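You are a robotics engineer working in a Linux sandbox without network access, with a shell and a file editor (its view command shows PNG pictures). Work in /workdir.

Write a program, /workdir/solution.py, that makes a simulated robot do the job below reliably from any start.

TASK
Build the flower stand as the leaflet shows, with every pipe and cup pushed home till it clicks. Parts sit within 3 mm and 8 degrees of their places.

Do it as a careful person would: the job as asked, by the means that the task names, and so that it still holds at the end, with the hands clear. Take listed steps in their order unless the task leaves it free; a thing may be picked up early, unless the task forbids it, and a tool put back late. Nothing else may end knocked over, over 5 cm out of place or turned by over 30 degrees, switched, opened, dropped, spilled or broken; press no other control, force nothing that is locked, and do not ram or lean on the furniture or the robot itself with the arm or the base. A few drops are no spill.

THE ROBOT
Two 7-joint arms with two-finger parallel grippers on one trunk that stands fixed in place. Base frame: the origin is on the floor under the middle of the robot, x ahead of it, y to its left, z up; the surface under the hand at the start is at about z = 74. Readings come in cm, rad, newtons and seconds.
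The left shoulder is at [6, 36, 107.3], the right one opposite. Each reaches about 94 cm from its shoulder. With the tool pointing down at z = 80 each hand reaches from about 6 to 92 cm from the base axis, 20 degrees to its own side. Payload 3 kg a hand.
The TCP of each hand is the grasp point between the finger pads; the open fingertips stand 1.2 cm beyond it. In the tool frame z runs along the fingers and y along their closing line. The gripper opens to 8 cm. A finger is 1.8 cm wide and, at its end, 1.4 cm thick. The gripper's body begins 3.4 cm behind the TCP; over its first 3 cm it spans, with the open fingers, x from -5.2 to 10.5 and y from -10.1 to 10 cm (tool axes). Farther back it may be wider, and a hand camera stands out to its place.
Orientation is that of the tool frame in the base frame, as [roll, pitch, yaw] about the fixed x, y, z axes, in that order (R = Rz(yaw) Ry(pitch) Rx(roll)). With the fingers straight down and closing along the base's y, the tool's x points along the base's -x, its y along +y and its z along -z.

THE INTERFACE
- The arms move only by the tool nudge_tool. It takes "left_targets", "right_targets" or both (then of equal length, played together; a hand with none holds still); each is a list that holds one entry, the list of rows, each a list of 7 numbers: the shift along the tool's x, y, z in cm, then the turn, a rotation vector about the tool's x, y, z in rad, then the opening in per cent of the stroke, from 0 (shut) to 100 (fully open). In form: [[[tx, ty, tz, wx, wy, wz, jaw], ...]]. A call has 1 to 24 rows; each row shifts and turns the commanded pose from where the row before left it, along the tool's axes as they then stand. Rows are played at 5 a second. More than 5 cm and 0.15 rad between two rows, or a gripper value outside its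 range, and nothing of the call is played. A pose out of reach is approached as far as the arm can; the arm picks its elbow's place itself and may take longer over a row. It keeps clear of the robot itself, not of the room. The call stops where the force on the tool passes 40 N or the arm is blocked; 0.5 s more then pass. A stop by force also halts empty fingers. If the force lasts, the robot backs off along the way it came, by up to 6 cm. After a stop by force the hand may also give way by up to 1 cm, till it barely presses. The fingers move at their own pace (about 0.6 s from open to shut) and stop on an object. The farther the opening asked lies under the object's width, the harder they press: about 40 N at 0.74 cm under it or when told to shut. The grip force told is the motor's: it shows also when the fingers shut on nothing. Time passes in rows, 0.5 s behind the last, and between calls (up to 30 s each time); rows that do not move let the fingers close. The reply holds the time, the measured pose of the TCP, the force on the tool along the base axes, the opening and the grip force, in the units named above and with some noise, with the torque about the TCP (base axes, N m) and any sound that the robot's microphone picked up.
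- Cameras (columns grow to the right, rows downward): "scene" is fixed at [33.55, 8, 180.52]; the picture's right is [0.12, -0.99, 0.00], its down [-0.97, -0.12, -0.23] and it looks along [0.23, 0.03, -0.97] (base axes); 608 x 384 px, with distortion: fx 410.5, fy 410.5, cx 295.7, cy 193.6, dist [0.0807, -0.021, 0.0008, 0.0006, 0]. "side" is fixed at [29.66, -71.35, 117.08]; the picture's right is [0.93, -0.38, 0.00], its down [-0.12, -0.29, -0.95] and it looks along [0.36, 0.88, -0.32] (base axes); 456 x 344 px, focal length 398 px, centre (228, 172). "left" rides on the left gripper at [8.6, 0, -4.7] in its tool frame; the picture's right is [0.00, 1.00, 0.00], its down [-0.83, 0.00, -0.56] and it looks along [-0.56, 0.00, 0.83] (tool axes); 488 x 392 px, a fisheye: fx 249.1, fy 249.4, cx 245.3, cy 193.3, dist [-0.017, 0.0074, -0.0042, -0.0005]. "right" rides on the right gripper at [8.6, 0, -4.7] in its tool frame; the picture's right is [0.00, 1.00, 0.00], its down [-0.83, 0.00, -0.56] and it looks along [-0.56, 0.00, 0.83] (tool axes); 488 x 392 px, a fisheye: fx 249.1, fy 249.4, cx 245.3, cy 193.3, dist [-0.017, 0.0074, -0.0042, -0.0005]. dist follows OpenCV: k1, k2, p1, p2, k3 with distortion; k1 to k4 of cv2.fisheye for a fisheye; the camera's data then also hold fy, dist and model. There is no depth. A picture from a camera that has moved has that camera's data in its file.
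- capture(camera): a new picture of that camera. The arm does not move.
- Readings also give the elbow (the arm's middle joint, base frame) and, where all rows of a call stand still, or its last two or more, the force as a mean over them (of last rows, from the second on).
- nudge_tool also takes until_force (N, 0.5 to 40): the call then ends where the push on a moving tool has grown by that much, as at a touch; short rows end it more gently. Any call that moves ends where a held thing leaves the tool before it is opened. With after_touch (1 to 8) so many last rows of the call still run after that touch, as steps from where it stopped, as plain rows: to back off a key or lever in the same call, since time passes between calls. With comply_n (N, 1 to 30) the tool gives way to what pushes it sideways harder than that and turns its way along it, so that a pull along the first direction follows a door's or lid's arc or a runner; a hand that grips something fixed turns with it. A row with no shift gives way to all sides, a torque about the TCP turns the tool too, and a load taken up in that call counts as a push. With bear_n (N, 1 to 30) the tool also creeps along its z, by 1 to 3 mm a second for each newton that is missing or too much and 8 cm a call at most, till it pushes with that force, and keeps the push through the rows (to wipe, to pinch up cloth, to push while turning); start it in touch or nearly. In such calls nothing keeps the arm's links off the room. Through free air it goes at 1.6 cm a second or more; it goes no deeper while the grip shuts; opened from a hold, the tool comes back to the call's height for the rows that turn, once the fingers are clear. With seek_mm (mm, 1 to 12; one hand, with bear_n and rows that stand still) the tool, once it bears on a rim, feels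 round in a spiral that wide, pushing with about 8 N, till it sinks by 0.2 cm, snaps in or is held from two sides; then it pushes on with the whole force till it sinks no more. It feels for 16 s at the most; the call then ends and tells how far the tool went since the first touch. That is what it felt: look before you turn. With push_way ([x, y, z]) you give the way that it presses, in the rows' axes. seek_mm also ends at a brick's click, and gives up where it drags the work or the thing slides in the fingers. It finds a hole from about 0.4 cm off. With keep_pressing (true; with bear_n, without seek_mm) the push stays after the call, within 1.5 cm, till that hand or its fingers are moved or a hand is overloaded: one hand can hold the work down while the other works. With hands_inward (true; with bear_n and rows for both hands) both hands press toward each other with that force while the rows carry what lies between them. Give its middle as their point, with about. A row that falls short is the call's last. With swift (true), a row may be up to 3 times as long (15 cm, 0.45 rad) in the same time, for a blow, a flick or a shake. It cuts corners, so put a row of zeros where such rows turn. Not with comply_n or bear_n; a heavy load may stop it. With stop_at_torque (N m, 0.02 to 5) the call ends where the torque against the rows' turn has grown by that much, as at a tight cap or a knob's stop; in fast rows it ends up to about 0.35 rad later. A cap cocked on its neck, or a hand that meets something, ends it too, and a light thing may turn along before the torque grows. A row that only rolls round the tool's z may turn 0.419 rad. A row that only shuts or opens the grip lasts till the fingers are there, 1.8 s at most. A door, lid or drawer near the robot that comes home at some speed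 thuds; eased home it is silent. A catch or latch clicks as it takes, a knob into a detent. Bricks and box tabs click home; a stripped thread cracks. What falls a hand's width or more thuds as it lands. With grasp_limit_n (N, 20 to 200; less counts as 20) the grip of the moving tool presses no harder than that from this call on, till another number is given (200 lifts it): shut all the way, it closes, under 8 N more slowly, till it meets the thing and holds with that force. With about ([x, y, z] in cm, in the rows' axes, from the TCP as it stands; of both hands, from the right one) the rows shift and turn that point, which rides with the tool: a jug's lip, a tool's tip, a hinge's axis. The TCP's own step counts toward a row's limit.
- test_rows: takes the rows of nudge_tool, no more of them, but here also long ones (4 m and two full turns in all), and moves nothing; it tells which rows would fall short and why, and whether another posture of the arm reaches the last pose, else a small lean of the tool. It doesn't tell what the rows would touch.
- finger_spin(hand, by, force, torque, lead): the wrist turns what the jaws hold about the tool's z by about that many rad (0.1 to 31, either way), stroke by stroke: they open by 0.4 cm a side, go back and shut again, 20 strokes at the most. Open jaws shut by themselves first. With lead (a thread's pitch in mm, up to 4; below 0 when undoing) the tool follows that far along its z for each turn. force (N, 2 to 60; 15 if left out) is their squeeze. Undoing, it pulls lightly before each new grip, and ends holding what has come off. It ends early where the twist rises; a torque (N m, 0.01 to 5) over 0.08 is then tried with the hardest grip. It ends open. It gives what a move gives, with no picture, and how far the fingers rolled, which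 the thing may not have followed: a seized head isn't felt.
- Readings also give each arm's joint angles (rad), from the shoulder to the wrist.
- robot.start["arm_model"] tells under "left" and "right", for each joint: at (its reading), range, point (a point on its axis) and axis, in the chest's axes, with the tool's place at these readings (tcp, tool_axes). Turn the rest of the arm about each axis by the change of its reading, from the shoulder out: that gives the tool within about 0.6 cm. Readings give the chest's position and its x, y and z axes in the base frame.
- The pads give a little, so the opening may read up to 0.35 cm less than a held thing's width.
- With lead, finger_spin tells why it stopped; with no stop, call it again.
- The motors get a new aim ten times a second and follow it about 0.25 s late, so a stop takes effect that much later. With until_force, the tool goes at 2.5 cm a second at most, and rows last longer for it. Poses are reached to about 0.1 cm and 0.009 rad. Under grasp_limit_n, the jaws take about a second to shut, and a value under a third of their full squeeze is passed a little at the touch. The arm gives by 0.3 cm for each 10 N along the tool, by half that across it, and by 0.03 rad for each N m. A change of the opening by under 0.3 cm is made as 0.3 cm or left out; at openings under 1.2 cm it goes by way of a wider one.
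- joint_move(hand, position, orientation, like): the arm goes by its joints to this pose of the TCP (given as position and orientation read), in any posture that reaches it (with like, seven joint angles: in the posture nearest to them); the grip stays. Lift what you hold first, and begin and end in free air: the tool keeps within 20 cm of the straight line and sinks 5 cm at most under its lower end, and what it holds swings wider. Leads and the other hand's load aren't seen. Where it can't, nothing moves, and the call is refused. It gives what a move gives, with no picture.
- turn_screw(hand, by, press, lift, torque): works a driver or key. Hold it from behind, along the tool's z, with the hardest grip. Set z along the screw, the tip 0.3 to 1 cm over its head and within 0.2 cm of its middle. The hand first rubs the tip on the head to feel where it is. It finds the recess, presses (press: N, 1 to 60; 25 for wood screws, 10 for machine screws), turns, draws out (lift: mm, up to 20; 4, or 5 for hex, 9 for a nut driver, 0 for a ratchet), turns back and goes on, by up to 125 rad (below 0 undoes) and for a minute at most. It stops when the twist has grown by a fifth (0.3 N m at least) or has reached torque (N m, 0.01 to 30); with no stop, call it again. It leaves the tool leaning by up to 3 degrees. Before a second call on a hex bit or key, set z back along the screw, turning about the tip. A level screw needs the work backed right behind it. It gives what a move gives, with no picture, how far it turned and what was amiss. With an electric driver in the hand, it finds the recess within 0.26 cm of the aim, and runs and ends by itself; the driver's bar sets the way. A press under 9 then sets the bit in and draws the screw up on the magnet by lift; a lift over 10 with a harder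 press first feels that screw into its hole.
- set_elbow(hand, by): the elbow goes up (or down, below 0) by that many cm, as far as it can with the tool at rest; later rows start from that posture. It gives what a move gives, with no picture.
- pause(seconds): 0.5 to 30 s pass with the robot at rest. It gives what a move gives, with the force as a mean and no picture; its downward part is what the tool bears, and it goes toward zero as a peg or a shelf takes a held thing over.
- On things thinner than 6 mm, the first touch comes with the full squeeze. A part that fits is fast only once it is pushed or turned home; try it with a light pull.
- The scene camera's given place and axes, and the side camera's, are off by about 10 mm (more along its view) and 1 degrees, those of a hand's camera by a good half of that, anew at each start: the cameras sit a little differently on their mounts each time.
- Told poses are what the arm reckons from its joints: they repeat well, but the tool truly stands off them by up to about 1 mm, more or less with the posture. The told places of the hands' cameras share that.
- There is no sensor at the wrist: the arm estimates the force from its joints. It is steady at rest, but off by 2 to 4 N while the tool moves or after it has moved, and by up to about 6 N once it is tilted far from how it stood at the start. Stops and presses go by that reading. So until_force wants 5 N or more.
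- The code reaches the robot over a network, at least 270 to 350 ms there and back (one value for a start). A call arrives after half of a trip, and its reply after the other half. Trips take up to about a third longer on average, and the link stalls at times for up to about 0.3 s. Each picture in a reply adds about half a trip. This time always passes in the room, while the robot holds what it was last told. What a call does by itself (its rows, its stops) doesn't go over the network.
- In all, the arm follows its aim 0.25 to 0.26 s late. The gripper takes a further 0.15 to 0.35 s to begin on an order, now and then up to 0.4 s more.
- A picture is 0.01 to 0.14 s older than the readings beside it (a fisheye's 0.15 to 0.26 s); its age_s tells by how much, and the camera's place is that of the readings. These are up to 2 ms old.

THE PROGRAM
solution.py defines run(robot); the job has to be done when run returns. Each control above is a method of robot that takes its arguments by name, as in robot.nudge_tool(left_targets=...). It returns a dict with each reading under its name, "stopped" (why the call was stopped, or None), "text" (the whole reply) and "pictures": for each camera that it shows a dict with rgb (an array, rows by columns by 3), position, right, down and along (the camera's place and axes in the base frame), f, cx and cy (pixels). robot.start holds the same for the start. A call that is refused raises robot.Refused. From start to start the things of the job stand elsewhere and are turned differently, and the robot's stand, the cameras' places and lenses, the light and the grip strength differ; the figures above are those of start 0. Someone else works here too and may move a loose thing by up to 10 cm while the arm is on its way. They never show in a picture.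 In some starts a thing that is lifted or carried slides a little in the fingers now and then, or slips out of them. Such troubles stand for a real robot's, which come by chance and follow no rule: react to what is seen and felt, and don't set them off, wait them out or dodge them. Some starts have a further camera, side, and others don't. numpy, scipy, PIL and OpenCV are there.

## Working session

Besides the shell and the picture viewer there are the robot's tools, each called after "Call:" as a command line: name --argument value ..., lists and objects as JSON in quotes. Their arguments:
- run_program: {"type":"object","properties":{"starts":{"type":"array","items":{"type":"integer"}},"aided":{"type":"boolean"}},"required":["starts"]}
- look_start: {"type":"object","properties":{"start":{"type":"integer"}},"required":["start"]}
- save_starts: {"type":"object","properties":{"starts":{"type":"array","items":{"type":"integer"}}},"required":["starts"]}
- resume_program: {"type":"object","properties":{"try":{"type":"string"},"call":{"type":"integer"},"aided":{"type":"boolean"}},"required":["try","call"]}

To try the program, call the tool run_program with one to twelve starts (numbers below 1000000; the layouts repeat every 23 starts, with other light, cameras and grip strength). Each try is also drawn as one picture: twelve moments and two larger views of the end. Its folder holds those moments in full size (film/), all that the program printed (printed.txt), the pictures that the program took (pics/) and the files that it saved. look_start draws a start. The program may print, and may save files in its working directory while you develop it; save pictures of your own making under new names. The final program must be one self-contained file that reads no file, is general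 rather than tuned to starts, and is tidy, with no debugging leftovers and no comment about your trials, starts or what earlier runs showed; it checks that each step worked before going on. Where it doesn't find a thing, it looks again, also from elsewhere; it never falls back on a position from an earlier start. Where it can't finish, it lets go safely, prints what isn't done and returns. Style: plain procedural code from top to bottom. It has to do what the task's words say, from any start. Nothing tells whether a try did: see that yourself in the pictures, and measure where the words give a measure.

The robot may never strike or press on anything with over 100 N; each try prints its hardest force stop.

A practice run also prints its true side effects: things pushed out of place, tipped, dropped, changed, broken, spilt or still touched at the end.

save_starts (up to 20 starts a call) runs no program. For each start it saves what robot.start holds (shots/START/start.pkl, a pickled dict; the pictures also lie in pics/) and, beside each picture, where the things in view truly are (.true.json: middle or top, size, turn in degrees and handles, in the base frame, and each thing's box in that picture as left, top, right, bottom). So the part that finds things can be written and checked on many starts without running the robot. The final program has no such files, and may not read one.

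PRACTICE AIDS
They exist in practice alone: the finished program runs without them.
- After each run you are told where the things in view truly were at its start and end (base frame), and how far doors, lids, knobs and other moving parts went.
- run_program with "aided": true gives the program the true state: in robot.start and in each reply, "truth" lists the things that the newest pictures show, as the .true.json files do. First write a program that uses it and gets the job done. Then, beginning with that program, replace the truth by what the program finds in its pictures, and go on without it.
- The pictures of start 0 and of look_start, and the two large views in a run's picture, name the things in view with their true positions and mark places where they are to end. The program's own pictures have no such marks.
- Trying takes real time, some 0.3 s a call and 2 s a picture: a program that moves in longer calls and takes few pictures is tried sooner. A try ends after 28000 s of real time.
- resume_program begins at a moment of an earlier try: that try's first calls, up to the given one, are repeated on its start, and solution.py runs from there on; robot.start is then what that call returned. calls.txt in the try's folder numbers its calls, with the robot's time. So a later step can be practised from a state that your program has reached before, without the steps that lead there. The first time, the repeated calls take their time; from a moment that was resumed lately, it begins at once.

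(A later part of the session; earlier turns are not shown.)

Call:
run_program --starts '[276,277,278,279,280,281,282,283,284,285,286,289]'

```text
start 276: the program ran to its end; ended at 1010 s after 494 calls; force stops 0; side effects: none; picture: runs/020_start276/film.png
truly, at the start (base frame, cm): five-way pipe hub middle [65.7, 13.4, 77.7], turned -105.0 degrees; iron ring weight middle [79.3, 11.6, 75.9], turned -102.0 degrees; stand leg middle [54.0, 36.6, 76.6], turned 0.0 degrees; stand leg middle [60.2, 36.6, 76.6], turned 0.0 degrees; stand leg middle [66.4, 36.6, 76.6], turned 0.0 degrees; stand leg middle [72.6, 36.6, 76.6], turned 0.0 degrees; grey upright pipe middle [67.7, 4.2, 76.1], turned 49.0 degrees; pipe fork middle [81.8, -18.0, 78.9], turned -168.0 degrees; long thick riser middle [57.4, 5.4, 76.1], turned -22.0 degrees; short thin riser middle [50.1, -4.0, 75.9], turned -127.0 degrees; wide flower cup middle [55.0, 18.6, 77.5], turned 46.0 degrees; narrow flower cup middle [67.6, -4.1, 76.4], turned 174.0 degrees; notched wooden rest middle [63.3, 33.2, 75.6], turned -90.0 degrees; drilled wooden block middle [66.0, -17.0, 75.7], turned -90.0 degrees; pipe work board middle [66.0, 10.0, 74.4], turned -90.0 degrees
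truly, at the end (base frame, cm): five-way pipe hub middle [66.3, 9.8, 77.7], turned -179.0 degrees; iron ring weight middle [66.3, 9.8, 79.1], turned -91.0 degrees; stand leg middle [74.1, 9.9, 76.6], turned -89.0 degrees; stand leg middle [66.5, 2.0, 76.6], turned -179.0 degrees; stand leg middle [58.6, 9.6, 76.6], turned 91.0 degrees; stand leg middle [66.2, 17.5, 76.6], turned 1.0 degrees; grey upright pipe middle [66.3, 9.8, 83.4], turned -92.0 degrees; pipe fork middle [66.4, 9.8, 90.3], turned -178.0 degrees; long thick riser middle [71.8, 9.9, 97.4], turned -159.0 degrees; short thin riser middle [60.9, 9.6, 95.8], turned -160.0 degrees; wide flower cup middle [71.9, 9.9, 103.1], turned -132.0 degrees; narrow flower cup middle [60.9, 9.6, 99.9], turned 175.0 degrees; notched wooden rest middle [63.3, 33.2, 75.6], turned -90.0 degrees
Putting the wide cup aside.
Putting the narrow cup aside.
Putting the long riser aside.
Putting the upright aside.
Putting the ring aside.
Setback: the ring has moved.
The flower stand is built.

start 277: the program ran to its end; ended at 924 s after 444 calls; force stops 0; side effects: none; picture: runs/020_start277/film.png
truly, at the start (base frame, cm): five-way pipe hub middle [52.7, -6.6, 77.7], turned -175.0 degrees; iron ring weight middle [72.2, 13.7, 75.9], turned -110.0 degrees; stand leg middle [54.0, 31.6, 76.6], turned 0.0 degrees; stand leg middle [60.2, 31.6, 76.6], turned 0.0 degrees; stand leg middle [66.4, 31.6, 76.6], turned 0.0 degrees; stand leg middle [72.6, 31.6, 76.6], turned 0.0 degrees; grey upright pipe middle [59.6, -9.0, 76.1], turned -179.0 degrees; pipe fork middle [80.2, -22.8, 78.9], turned -5.0 degrees; long thick riser middle [48.6, 5.4, 75.9], turned -118.0 degrees; short thin riser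 middle [66.0, -38.0, 75.0], turned -144.0 degrees; wide flower cup middle [51.5, 14.1, 77.5], turned 71.0 degrees; narrow flower cup middle [52.3, -40.1, 75.5], turned 158.0 degrees; drilled wooden block middle [66.0, -22.0, 75.7], turned -90.0 degrees; pipe work board middle [66.0, 5.0, 74.4], turned -90.0 degrees; notched wooden rest middle [63.3, 28.2, 75.6], turned -90.0 degrees; red lead middle [76.7, -49.5, 74.3]
truly, at the end (base frame, cm): five-way pipe hub middle [69.9, 4.0, 77.7], turned 90.0 degrees; iron ring weight middle [69.9, 3.9, 79.1], turned -133.0 degrees; stand leg middle [77.6, 3.9, 76.6], turned -90.0 degrees; stand leg middle [69.8, -3.7, 76.6], turned 180.0 degrees; stand leg middle [62.1, 4.0, 76.6], turned 90.0 degrees; stand leg middle [69.9, 11.7, 76.6], turned 0.0 degrees; grey upright pipe middle [69.9, 4.0, 83.4], turned 48.0 degrees; pipe fork middle [69.8, 4.0, 90.3], turned -1.0 degrees; long thick riser middle [64.4, 4.0, 97.4], turned -118.0 degrees; short thin riser middle [75.4, 3.9, 95.8], turned -95.0 degrees; wide flower cup middle [64.4, 4.0, 103.1], turned 73.0 degrees; narrow flower cup middle [75.4, 3.9, 99.9], turned -165.0 degrees
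Putting the upright aside.
Setback: the upright is not where it was.
Putting the upright aside.
Putting the ring aside.
Putting the long riser aside.
The flower stand is built.

start 278: the program ran to its end; ended at 880 s after 422 calls; force stops 0; side effects: none; picture: runs/020_start278/film.png
truly, at the start (base frame, cm): five-way pipe hub middle [62.0, 4.6, 77.7], turned 8.0 degrees; iron ring weight middle [92.6, 36.7, 75.9], turned 1.0 degrees; stand leg middle [64.0, 31.6, 76.6], turned 0.0 degrees; stand leg middle [70.2, 31.6, 76.6], turned 0.0 degrees; stand leg middle [76.4, 31.6, 76.6], turned 0.0 degrees; stand leg middle [82.6, 31.6, 76.6], turned 0.0 degrees; grey upright pipe middle [65.6, 16.5, 76.1], turned 26.0 degrees; pipe fork middle [83.7, 2.4, 76.3], turned -94.0 degrees; long thick riser middle [63.5, -7.8, 76.1], turned 7.0 degrees; short thin riser middle [60.3, -27.0, 75.9], turned -155.0 degrees; wide flower cup middle [76.0, -17.0, 77.5], turned -90.0 degrees; narrow flower cup middle [74.3, -8.7, 76.4], turned 66.0 degrees; drilled wooden block middle [76.0, -22.0, 75.7], turned -90.0 degrees; notched wooden rest middle [73.3, 28.2, 75.6], turned -90.0 degrees; pipe work board middle [76.0, 5.0, 74.4], turned -90.0 degrees
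truly, at the end (base frame, cm): five-way pipe hub middle [75.7, 8.3, 77.7], turned -104.0 degrees; iron ring weight middle [75.7, 8.3, 79.1], turned 5.0 degrees; stand leg middle [83.2, 6.4, 76.6], turned -104.0 degrees; stand leg middle [73.8, 0.8, 76.6], turned 166.0 degrees; stand leg middle [68.2, 10.2, 76.6], turned 76.0 degrees; stand leg middle [77.6, 15.8, 76.6], turned -14.0 degrees; grey upright pipe middle [75.7, 8.3, 83.4], turned 117.0 degrees; pipe fork middle [75.8, 8.3, 90.3], turned 166.0 degrees; long thick riser middle [81.0, 7.0, 97.4], turned 85.0 degrees; short thin riser middle [70.4, 9.6, 95.8], turned -165.0 degrees; wide flower cup middle [81.0, 7.0, 103.1], turned -42.0 degrees; narrow flower cup middle [70.4, 9.6, 99.9], turned 95.0 degrees
Putting the narrow cup aside.
Putting the upright aside.
Putting the fork aside.
Putting the short riser aside.
The flower stand is built.

start 279: the program ran to its end; ended at 782 s after 388 calls; force stops 0; side effects: none; picture: runs/020_start279/film.png
truly, at the start (base frame, cm): five-way pipe hub middle [61.7, 4.0, 77.7], turned 102.0 degrees; iron ring weight middle [77.8, 18.2, 75.9], turned -89.0 degrees; stand leg middle [59.0, 36.6, 76.6], turned 0.0 degrees; stand leg middle [65.2, 36.6, 76.6], turned 0.0 degrees; stand leg middle [71.4, 36.6, 76.6], turned 0.0 degrees; stand leg middle [77.6, 36.6, 76.6], turned 0.0 degrees; grey upright pipe middle [52.4, -25.5, 75.7], turned 131.0 degrees; pipe fork middle [90.4, -22.4, 75.6], turned -117.0 degrees; long thick riser middle [61.0, -36.8, 75.2], turned -156.0 degrees; short thin riser middle [74.8, -30.3, 75.0], turned -80.0 degrees; wide flower cup middle [54.3, -15.4, 77.5], turned 125.0 degrees; narrow flower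 cup middle [72.9, 0.9, 76.4], turned 50.0 degrees; drilled wooden block middle [71.0, -17.0, 75.7], turned -90.0 degrees; notched wooden rest middle [68.3, 33.2, 75.6], turned -90.0 degrees; red lead middle [81.7, -44.5, 74.3]; pipe work board middle [71.0, 10.0, 74.4], turned -90.0 degrees
truly, at the end (base frame, cm): five-way pipe hub middle [70.8, 9.9, 77.7], turned 0.0 degrees; iron ring weight middle [70.8, 9.8, 79.1], turned -150.0 degrees; stand leg middle [78.5, 9.9, 76.6], turned -90.0 degrees; stand leg middle [70.8, 2.2, 76.6], turned -180.0 degrees; stand leg middle [63.0, 9.9, 76.6], turned 90.0 degrees; stand leg middle [70.8, 17.6, 76.6], turned 0.0 degrees; grey upright pipe middle [70.8, 9.9, 83.4], turned 180.0 degrees; pipe fork middle [70.9, 9.9, 90.3], turned 180.0 degrees; long thick riser middle [76.3, 9.8, 97.4], turned 175.0 degrees; short thin riser middle [65.3, 9.9, 95.8], turned -130.0 degrees; wide flower cup middle [76.3, 9.8, 103.1], turned 165.0 degrees; narrow flower cup middle [65.3, 9.9, 99.9], turned 125.0 degrees; notched wooden rest middle [68.3, 33.2, 75.6], turned -90.0 degrees
Putting the narrow cup aside.
Putting the ring aside.
The flower stand is built.

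start 280: the program ran to its end; ended at 1105 s after 538 calls; force stops 0; side effects: none; picture: runs/020_start280/film.png
truly, at the start (base frame, cm): five-way pipe hub middle [44.8, 3.5, 77.7], turned 3.0 degrees; iron ring weight middle [72.1, 12.0, 75.9], turned -108.0 degrees; stand leg middle [49.0, 31.6, 76.6], turned 0.0 degrees; stand leg middle [55.2, 31.6, 76.6], turned 0.0 degrees; stand leg middle [61.4, 31.6, 76.6], turned 0.0 degrees; stand leg middle [67.6, 31.6, 76.6], turned 0.0 degrees; grey upright pipe middle [58.2, -40.0, 75.2], turned 85.0 degrees; pipe fork middle [68.1, -6.0, 76.3], turned -21.0 degrees; long thick riser middle [47.8, -34.4, 75.8], turned -12.0 degrees; short thin riser middle [64.2, -37.2, 75.0], turned -110.0 degrees; wide flower cup middle [54.5, 4.9, 77.5], turned -123.0 degrees; narrow flower cup middle [64.8, 2.2, 76.4], turned -85.0 degrees; notched wooden rest middle [58.3, 28.2, 75.6], turned -90.0 degrees; drilled wooden block middle [61.0, -22.0, 75.7], turned -90.0 degrees; pipe work board middle [61.0, 5.0, 74.4], turned -90.0 degrees; red lead middle [71.7, -49.5, 74.3]
truly, at the end (base frame, cm): five-way pipe hub middle [61.0, 5.0, 77.7], turned -89.0 degrees; iron ring weight middle [61.0, 5.0, 79.1], turned -59.0 degrees; stand leg middle [68.7, 5.1, 76.6], turned -89.0 degrees; stand leg middle [61.1, -2.8, 76.6], turned -179.0 degrees; stand leg middle [53.3, 4.8, 76.6], turned 91.0 degrees; stand leg middle [60.9, 12.7, 76.6], turned 1.0 degrees; grey upright pipe middle [61.0, 5.0, 83.4], turned 93.0 degrees; pipe fork middle [61.1, 5.0, 90.3], turned -179.0 degrees; long thick riser middle [66.5, 5.0, 97.4], turned -146.0 degrees; short thin riser middle [55.5, 4.9, 95.8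], turned 92.0 degrees; wide flower cup middle [66.5, 5.0, 103.1], turned -123.0 degrees; narrow flower cup middle [55.5, 4.9, 99.9], turned 114.0 degrees; red lead middle [71.7, -49.5, 74.3]; notched wooden rest middle [58.3, 28.2, 75.6], turned -90.0 degrees; white lead middle [71.7, -64.5, 74.3]
Putting the wide cup aside.
Putting the narrow cup aside.
Putting the fork aside.
Setback: the right arm stopped in row 4 (right hand): the held thing left the tool; the commanded pose is now the measured one.
Putting the fork aside.
Putting the ring aside.
Setback: the right arm stopped in row 5 (right hand): the held thing left the tool; the commanded pose is now the measured one.
Putting the upright aside.
The flower stand is built.

start 281: the program ran to its end; ended at 970 s after 491 calls; force stops 0; side effects: none; picture: runs/020_start281/film.png
truly, at the start (base frame, cm): five-way pipe hub middle [58.1, 8.5, 77.7], turned -94.0 degrees; iron ring weight middle [84.9, 21.8, 75.0], turned -150.0 degrees; stand leg middle [49.0, 21.6, 76.6], turned 0.0 degrees; stand leg middle [55.2, 21.6, 76.6], turned 0.0 degrees; stand leg middle [61.4, 21.6, 76.6], turned 0.0 degrees; stand leg middle [67.6, 21.6, 76.6], turned 0.0 degrees; grey upright pipe middle [53.8, -0.5, 76.1], turned -177.0 degrees; pipe fork middle [65.2, -16.0, 76.3], turned 1.0 degrees; long thick riser middle [51.0, -17.0, 76.1], turned 10.0 degrees; short thin riser middle [60.3, -11.1, 75.9], turned -103.0 degrees; wide flower cup middle [49.6, -49.2, 76.6], turned -48.0 degrees; narrow flower cup middle [42.6, -38.8, 75.8], turned -95.0 degrees; notched wooden rest middle [58.3, 18.2, 75.6], turned -90.0 degrees; drilled wooden block middle [61.0, -32.0, 75.7], turned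 -90.0 degrees; pipe work board middle [61.0, -5.0, 74.4], turned -90.0 degrees
truly, at the end (base frame, cm): five-way pipe hub middle [63.8, -4.0, 77.7], turned 179.0 degrees; iron ring weight middle [63.8, -4.1, 79.1], turned 142.0 degrees; stand leg middle [71.5, -4.2, 76.6], turned -91.0 degrees; stand leg middle [63.6, -11.8, 76.6], turned 179.0 degrees; stand leg middle [56.1, -3.9, 76.6], turned 89.0 degrees; stand leg middle [63.9, 3.7, 76.6], turned -1.0 degrees; grey upright pipe middle [63.8, -4.0, 83.4], turned 73.0 degrees; pipe fork middle [63.9, -4.0, 90.3], turned 179.0 degrees; long thick riser middle [69.3, -4.2, 97.4], turned -123.0 degrees; short thin riser middle [58.3, -3.9, 95.8], turned -122.0 degrees; wide flower cup middle [69.3, -4.2, 103.1], turned -50.0 degrees; narrow flower cup middle [58.3, -3.9, 99.9], turned 41.0 degrees; drilled wooden block middle [61.0, -32.0, 75.7], turned -90.0 degrees; red lead middle [71.7, -59.5, 74.3]
Putting the upright aside.
Putting the fork aside.
Putting the short riser aside.
Setback: the hub has moved.
Setback: the right arm stopped in row 4 (right hand): the held thing left the tool; the commanded pose is now the measured one.
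The flower stand is built.

start 282: the program ran to its end; ended at 796 s after 389 calls; force stops 0; side effects: none; picture: runs/020_start282/film.png
truly, at the start (base frame, cm): five-way pipe hub middle [54.6, 15.2, 77.7], turned -79.0 degrees; iron ring weight middle [79.5, 25.0, 75.9], turned 90.0 degrees; stand leg middle [54.0, 26.6, 76.6], turned 0.0 degrees; stand leg middle [60.2, 26.6, 76.6], turned 0.0 degrees; stand leg middle [66.4, 26.6, 76.6], turned 0.0 degrees; stand leg middle [72.6, 26.6, 76.6], turned 0.0 degrees; grey upright pipe middle [48.1, -3.7, 75.8], turned -124.0 degrees; pipe fork middle [83.1, -30.9, 76.3], turned -93.0 degrees; long thick riser middle [51.5, -23.7, 76.1], turned -17.0 degrees; short thin riser middle [62.9, -39.7, 75.0], turned -103.0 degrees; wide flower cup middle [67.3, 2.7, 77.5], turned 117.0 degrees; narrow flower cup middle [67.7, -15.2, 76.4], turned -126.0 degrees; notched wooden rest middle [63.3, 23.2, 75.6], turned -90.0 degrees; drilled wooden block middle [66.0, -27.0, 75.7], turned -90.0 degrees; pipe work board middle [66.0, 0.0, 74.4], turned -90.0 degrees
truly, at the end (base frame, cm): five-way pipe hub middle [65.9, 4.2, 77.7], turned 150.0 degrees; iron ring weight middle [65.9, 4.2, 79.1], turned 93.0 degrees; stand leg middle [62.1, -2.5, 76.6], turned 150.0 degrees; stand leg middle [72.6, 0.4, 76.6], turned -120.0 degrees; stand leg middle [59.2, 8.0, 76.6], turned 60.0 degrees; stand leg middle [69.7, 10.9, 76.6], turned -29.0 degrees; grey upright pipe middle [65.9, 4.2, 83.4], turned -107.0 degrees; pipe fork middle [66.0, 4.1, 90.3], turned 150.0 degrees; long thick riser middle [70.7, 1.5, 97.4], turned -118.0 degrees; short thin riser middle [61.2, 6.9, 95.8],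 turned -93.0 degrees; wide flower cup middle [70.7, 1.5, 103.1], turned 104.0 degrees; narrow flower cup middle [61.2, 6.9, 99.9], turned 112.0 degrees
Putting the wide cup aside.
Putting the long riser aside.
Putting the short riser aside.
The flower stand is built.

start 283: the program ran to its end; ended at 975 s after 489 calls; force stops 0; side effects: none; picture: runs/020_start283/film.png
truly, at the start (base frame, cm): five-way pipe hub middle [55.3, -8.0, 77.7], turned -90.0 degrees; iron ring weight middle [71.9, 8.6, 75.9], turned 83.0 degrees; stand leg middle [49.0, 26.6, 76.6], turned 0.0 degrees; stand leg middle [55.2, 26.6, 76.6], turned 0.0 degrees; stand leg middle [61.4, 26.6, 76.6], turned 0.0 degrees; stand leg middle [67.6, 26.6, 76.6], turned 0.0 degrees; grey upright pipe middle [62.5, -7.2, 76.1], turned -13.0 degrees; pipe fork middle [79.4, -29.7, 75.8], turned -84.0 degrees; long thick riser middle [47.4, -38.4, 75.8], turned -15.0 degrees; short thin riser middle [47.5, -3.0, 75.9], turned -124.0 degrees; wide flower cup middle [61.9, -43.4, 76.6], turned 102.0 degrees; narrow flower cup middle [45.6, -15.5, 76.4], turned -17.0 degrees; drilled wooden block middle [61.0, -27.0, 75.7], turned -90.0 degrees; notched wooden rest middle [58.3, 23.2, 75.6], turned -90.0 degrees; pipe work board middle [61.0, 0.0, 74.4], turned -90.0 degrees; red lead middle [71.7, -54.5, 74.3]
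truly, at the end (base frame, cm): five-way pipe hub middle [63.4, 1.0, 77.7], turned 179.0 degrees; iron ring weight middle [63.4, 1.0, 79.1], turned 77.0 degrees; stand leg middle [71.1, 0.9, 76.6], turned -91.0 degrees; stand leg middle [63.3, -6.7, 76.6], turned 179.0 degrees; stand leg middle [63.5, 8.7, 76.6], turned -1.0 degrees; stand leg middle [55.7, 1.1, 76.6], turned 89.0 degrees; grey upright pipe middle [63.4, 1.0, 83.4], turned -31.0 degrees; pipe fork middle [63.5, 1.0, 90.3], turned 179.0 degrees; long thick riser middle [68.9, 0.9, 97.4], turned -70.0 degrees; short thin riser middle [57.9, 1.1, 95.8], turned -108.0 degrees; wide flower cup middle [68.9, 0.9, 103.1], turned 75.0 degrees; narrow flower cup middle [57.9, 1.1, 99.9], turned 22.0 degrees; red lead middle [71.7, -54.5, 74.3]; white lead middle [71.7, -69.5, 74.3]; drilled wooden block middle [61.0, -27.0, 75.7], turned -90.0 degrees
Putting the upright aside.
Putting the ring aside.
Setback: the left arm stopped in row 14 (left hand): the held thing left the tool; the commanded pose is now the measured one.
Putting the short riser aside.
Setback: the right arm stopped in row 6 (right hand): the held thing left the tool; the commanded pose is now the measured one.
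The flower stand is built.

start 284: the program ran to its end; ended at 1021 s after 517 calls; force stops 0; side effects: none; picture: runs/020_start284/film.png
truly, at the start (base frame, cm): five-way pipe hub middle [62.2, 7.8, 77.7], turned 16.0 degrees; iron ring weight middle [76.3, 16.9, 75.9], turned -149.0 degrees; stand leg middle [54.0, 31.6, 76.6], turned 0.0 degrees; stand leg middle [60.2, 31.6, 76.6], turned 0.0 degrees; stand leg middle [66.4, 31.6, 76.6], turned 0.0 degrees; stand leg middle [72.6, 31.6, 76.6], turned 0.0 degrees; grey upright pipe middle [70.9, -37.8, 75.2], turned -94.0 degrees; pipe fork middle [76.8, 0.1, 76.3], turned -43.0 degrees; long thick riser middle [53.8, -35.5, 75.7], turned 9.0 degrees; short thin riser middle [55.8, -8.0, 75.9], turned 135.0 degrees; wide flower cup middle [52.0, 6.9, 77.5], turned 84.0 degrees; narrow flower cup middle [59.8, -37.7, 75.5], turned 93.0 degrees; drilled wooden block middle [66.0, -22.0, 75.7], turned -90.0 degrees; notched wooden rest middle [63.3, 28.2, 75.6], turned -90.0 degrees; pipe work board middle [66.0, 5.0, 74.4], turned -90.0 degrees
truly, at the end (base frame, cm): five-way pipe hub middle [68.0, 5.8, 77.7], turned -91.0 degrees; iron ring weight middle [68.0, 5.8, 79.1], turned 1.0 degrees; stand leg middle [75.7, 5.7, 76.6], turned -91.0 degrees; stand leg middle [67.9, -1.9, 76.6], turned 179.0 degrees; stand leg middle [60.3, 5.9, 76.6], turned 89.0 degrees; stand leg middle [68.1, 13.5, 76.6], turned -1.0 degrees; grey upright pipe middle [68.0, 5.8, 83.4], turned 149.0 degrees; pipe fork middle [68.1, 5.8, 90.3], turned 179.0 degrees; long thick riser middle [73.5, 5.7, 97.4], turned -88.0 degrees; short thin riser middle [62.5, 5.9, 95.8], turned 111.0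 degrees; wide flower cup middle [73.5, 5.7, 103.1], turned 120.0 degrees; narrow flower cup middle [62.5, 5.9, 99.9], turned 146.0 degrees
Putting the wide cup aside.
Putting the fork aside.
Putting the ring aside.
Setback: the right arm stopped in row 4 (right hand): the held thing left the tool; the commanded pose is now the measured one.
Setback: the left arm stopped in row 6 (left hand): the held thing left the tool; the commanded pose is now the measured one.
Putting the short riser aside.
The flower stand is built.

start 285: the program ran to its end; ended at 1031 s after 531 calls; force stops 0; side effects: none; picture: runs/020_start285/film.png
truly, at the start (base frame, cm): five-way pipe hub middle [43.8, -6.1, 77.7], turned -71.0 degrees; iron ring weight middle [60.3, 15.5, 75.9], turned -40.0 degrees; stand leg middle [44.0, 31.6, 76.6], turned 0.0 degrees; stand leg middle [50.2, 31.6, 76.6], turned 0.0 degrees; stand leg middle [56.4, 31.6, 76.6], turned 0.0 degrees; stand leg middle [62.6, 31.6, 76.6], turned 0.0 degrees; grey upright pipe middle [40.9, -36.1, 75.6], turned 21.0 degrees; pipe fork middle [66.0, -20.9, 78.9], turned -90.0 degrees; long thick riser middle [61.4, -35.6, 75.2], turned -95.0 degrees; short thin riser middle [51.3, -10.4, 75.9], turned 68.0 degrees; wide flower cup middle [60.6, -37.8, 76.6], turned -150.0 degrees; narrow flower cup middle [57.2, -9.7, 76.4], turned 81.0 degrees; notched wooden rest middle [53.3, 28.2, 75.6], turned -90.0 degrees; pipe work board middle [56.0, 5.0, 74.4], turned -90.0 degrees; drilled wooden block middle [56.0, -22.0, 75.7], turned -90.0 degrees; flower stand leaflet middle [87.7, 8.2, 87.3], turned -80.0 degrees
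truly, at the end (base frame, cm): five-way pipe hub middle [53.9, 8.2, 77.7], turned -119.0 degrees; iron ring weight middle [53.9, 8.2, 79.1], turned -99.0 degrees; stand leg middle [60.7, 4.5, 76.6], turned -119.0 degrees; stand leg middle [50.2, 1.5, 76.6], turned 151.0 degrees; stand leg middle [47.2, 11.9, 76.6], turned 61.0 degrees; stand leg middle [57.6, 15.0, 76.6], turned -29.0 degrees; grey upright pipe middle [53.9, 8.2, 83.4], turned -60.0 degrees; pipe fork middle [53.8, 8.3, 90.3], turned -29.0 degrees; long thick riser middle [49.1, 10.9, 97.4], turned 64.0 degrees; short thin riser middle [58.7, 5.6, 95.8], turned 111.0 degrees; wide flower cup middle [49.1, 10.9, 103.1], turned 32.0 degrees; narrow flower cup middle [58.7, 5.6, 99.9], turned -139.0 degrees; red lead middle [66.7, -49.5, 74.3]; white lead middle [66.7, -64.5, 74.3]; notched wooden rest middle [53.3, 28.2, 75.6], turned -90.0 degrees
Putting the ring aside.
Setback: the right arm stopped in row 16 (right hand): the held thing left the tool; the commanded pose is now the measured one.
Putting the narrow cup aside.
Setback: the right arm stopped in row 4 (right hand): the held thing left the tool; the commanded pose is now the measured one.
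Putting the narrow cup aside.
Pushing the short riser into the open.
The flower stand is built.

start 286: the program ran to its end; ended at 858 s after 404 calls; force stops 0; side effects: none; picture: runs/020_start286/film.png
truly, at the start (base frame, cm): five-way pipe hub middle [46.6, 23.7, 77.7], turned 92.0 degrees; iron ring weight middle [74.1, 9.7, 75.9], turned 157.0 degrees; stand leg middle [49.0, 36.6, 76.6], turned 0.0 degrees; stand leg middle [55.2, 36.6, 76.6], turned 0.0 degrees; stand leg middle [61.4, 36.6, 76.6], turned 0.0 degrees; stand leg middle [67.6, 36.6, 76.6], turned 0.0 degrees; grey upright pipe middle [61.3, 16.8, 76.1], turned -33.0 degrees; pipe fork middle [79.1, -17.6, 75.9], turned -99.0 degrees; long thick riser middle [52.6, -2.5, 76.1], turned -78.0 degrees; short thin riser middle [41.3, -22.6, 75.5], turned 129.0 degrees; wide flower cup middle [61.5, -2.6, 77.5], turned 8.0 degrees; narrow flower cup middle [66.9, -32.1, 75.5], turned 146.0 degrees; notched wooden rest middle [58.3, 33.2, 75.6], turned -90.0 degrees; drilled wooden block middle [61.0, -17.0, 75.7], turned -90.0 degrees; pipe work board middle [61.0, 10.0, 74.4], turned -90.0 degrees
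truly, at the end (base frame, cm): five-way pipe hub middle [63.2, 12.8, 77.7], turned 2.0 degrees; iron ring weight middle [63.1, 12.8, 79.1], turned -143.0 degrees; stand leg middle [70.9, 13.0, 76.6], turned -88.0 degrees; stand leg middle [63.4, 5.1, 76.6], turned -178.0 degrees; stand leg middle [55.4, 12.6, 76.6], turned 92.0 degrees; stand leg middle [63.0, 20.5, 76.6], turned 2.0 degrees; grey upright pipe middle [63.2, 12.8, 83.4], turned -44.0 degrees; pipe fork middle [63.3, 12.8, 90.3], turned -179.0 degrees; long thick riser middle [68.7, 13.0, 97.4], turned 47.0 degrees; short thin riser middle [57.7, 12.7, 95.8], turned -166.0 degrees; wide flower cup middle [68.7, 13.0, 103.1], turned 43.0 degrees; narrow flower cup middle [57.7, 12.7, 99.9], turned -170.0 degrees; notched wooden rest middle [58.4, 33.2, 75.6], turned -90.0 degrees; white lead middle [71.7, -59.5, 74.3]; red lead middle [71.7, -44.5, 74.3]
Putting the wide cup aside.
Putting the upright aside.
Putting the ring aside.
The flower stand is built.

start 289: the program ran to its end; ended at 1097 s after 525 calls; force stops 0; side effects: none; picture: runs/020_start289/film.png
truly, at the start (base frame, cm): five-way pipe hub middle [65.0, 2.2, 77.7], turned 120.0 degrees; iron ring weight middle [78.6, -0.5, 75.9], turned 0.0 degrees; stand leg middle [54.0, 16.6, 76.6], turned 0.0 degrees; stand leg middle [60.2, 16.6, 76.6], turned 0.0 degrees; stand leg middle [66.4, 16.6, 76.6], turned 0.0 degrees; stand leg middle [72.6, 16.6, 76.6], turned 0.0 degrees; grey upright pipe middle [57.1, -7.6, 76.1], turned -3.0 degrees; pipe fork middle [84.2, -34.4, 76.2], turned 36.0 degrees; long thick riser middle [63.2, -17.1, 76.1], turned -34.0 degrees; short thin riser middle [46.7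, -28.0, 75.0], turned -170.0 degrees; wide flower cup middle [55.1, -20.3, 77.5], turned -66.0 degrees; narrow flower cup middle [48.1, -35.4, 76.0], turned -88.0 degrees; pipe work board middle [66.0, -10.0, 74.4], turned -90.0 degrees; notched wooden rest middle [63.3, 13.2, 75.6], turned -90.0 degrees; drilled wooden block middle [66.0, -37.0, 75.7], turned -90.0 degrees
truly, at the end (base frame, cm): five-way pipe hub middle [62.6, -10.1, 77.7], turned -1.0 degrees; iron ring weight middle [62.5, -10.1, 79.1], turned -34.0 degrees; stand leg middle [62.4, -17.8, 76.6], turned 179.0 degrees; stand leg middle [70.3, -10.3, 76.6], turned -91.0 degrees; stand leg middle [54.9, -9.9, 76.6], turned 89.0 degrees; stand leg middle [62.8, -2.4, 76.6], turned -1.0 degrees; grey upright pipe middle [62.6, -10.1, 83.4], turned -28.0 degrees; pipe fork middle [62.6, -10.2, 90.3], turned 90.0 degrees; long thick riser middle [62.6, -15.6, 97.4], turned 144.0 degrees; short thin riser middle [62.5, -4.6, 95.8], turned 115.0 degrees; wide flower cup middle [62.6, -15.6, 103.1], turned -67.0 degrees; narrow flower cup middle [62.5, -4.6, 99.9], turned -43.0 degrees; drilled wooden block middle [66.0, -37.0, 75.7], turned -90.0 degrees
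Putting the wide cup aside.
Putting the long riser aside.
Putting the upright aside.
Putting the fork aside.
Pushing the fork into the open.
Putting the fork aside.
Setback: the fork has moved.
Putting the fork aside.
The flower stand is built.
```

```bash
cd /workdir; cmp solution.py tmp/final_v020.py && echo "solution.py = final build"; cmp solution.py runs/020_start289/solution.py && echo "= what run 020 ran"; ls runs/020_start285; head -5 runs/020_start285/calls.txt | cut -c1-250; for d in runs/020_start*; do echo $d snaps $(grep -c -i 'snap' $d/calls.txt) $(tail -1 $d/printed.txt); done
```

```text
solution.py = final build
= what run 020 ran
calls.txt
film
film.png
pics
printed.txt
solution.py
1 0.3 s test_rows
2 2.1 s nudge_tool
3 2.5 s capture
4 3.0 s test_rows
5 4.6 s nudge_tool
runs/020_start276 snaps 0 The flower stand is built.
runs/020_start277 snaps 0 The flower stand is built.
runs/020_start278 snaps 0 The flower stand is built.
runs/020_start279 snaps 0 The flower stand is built.
runs/020_start280 snaps 0 The flower stand is built.
runs/020_start281 snaps 0 The flower stand is built.
runs/020_start282 snaps 0 The flower stand is built.
runs/020_start283 snaps 0 The flower stand is built.
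runs/020_start284 snaps 0 The flower stand is built.
runs/020_start285 snaps 0 The flower stand is built.
runs/020_start286 snaps 0 The flower stand is built.
runs/020_start289 snaps 0 The flower stand is built.
```

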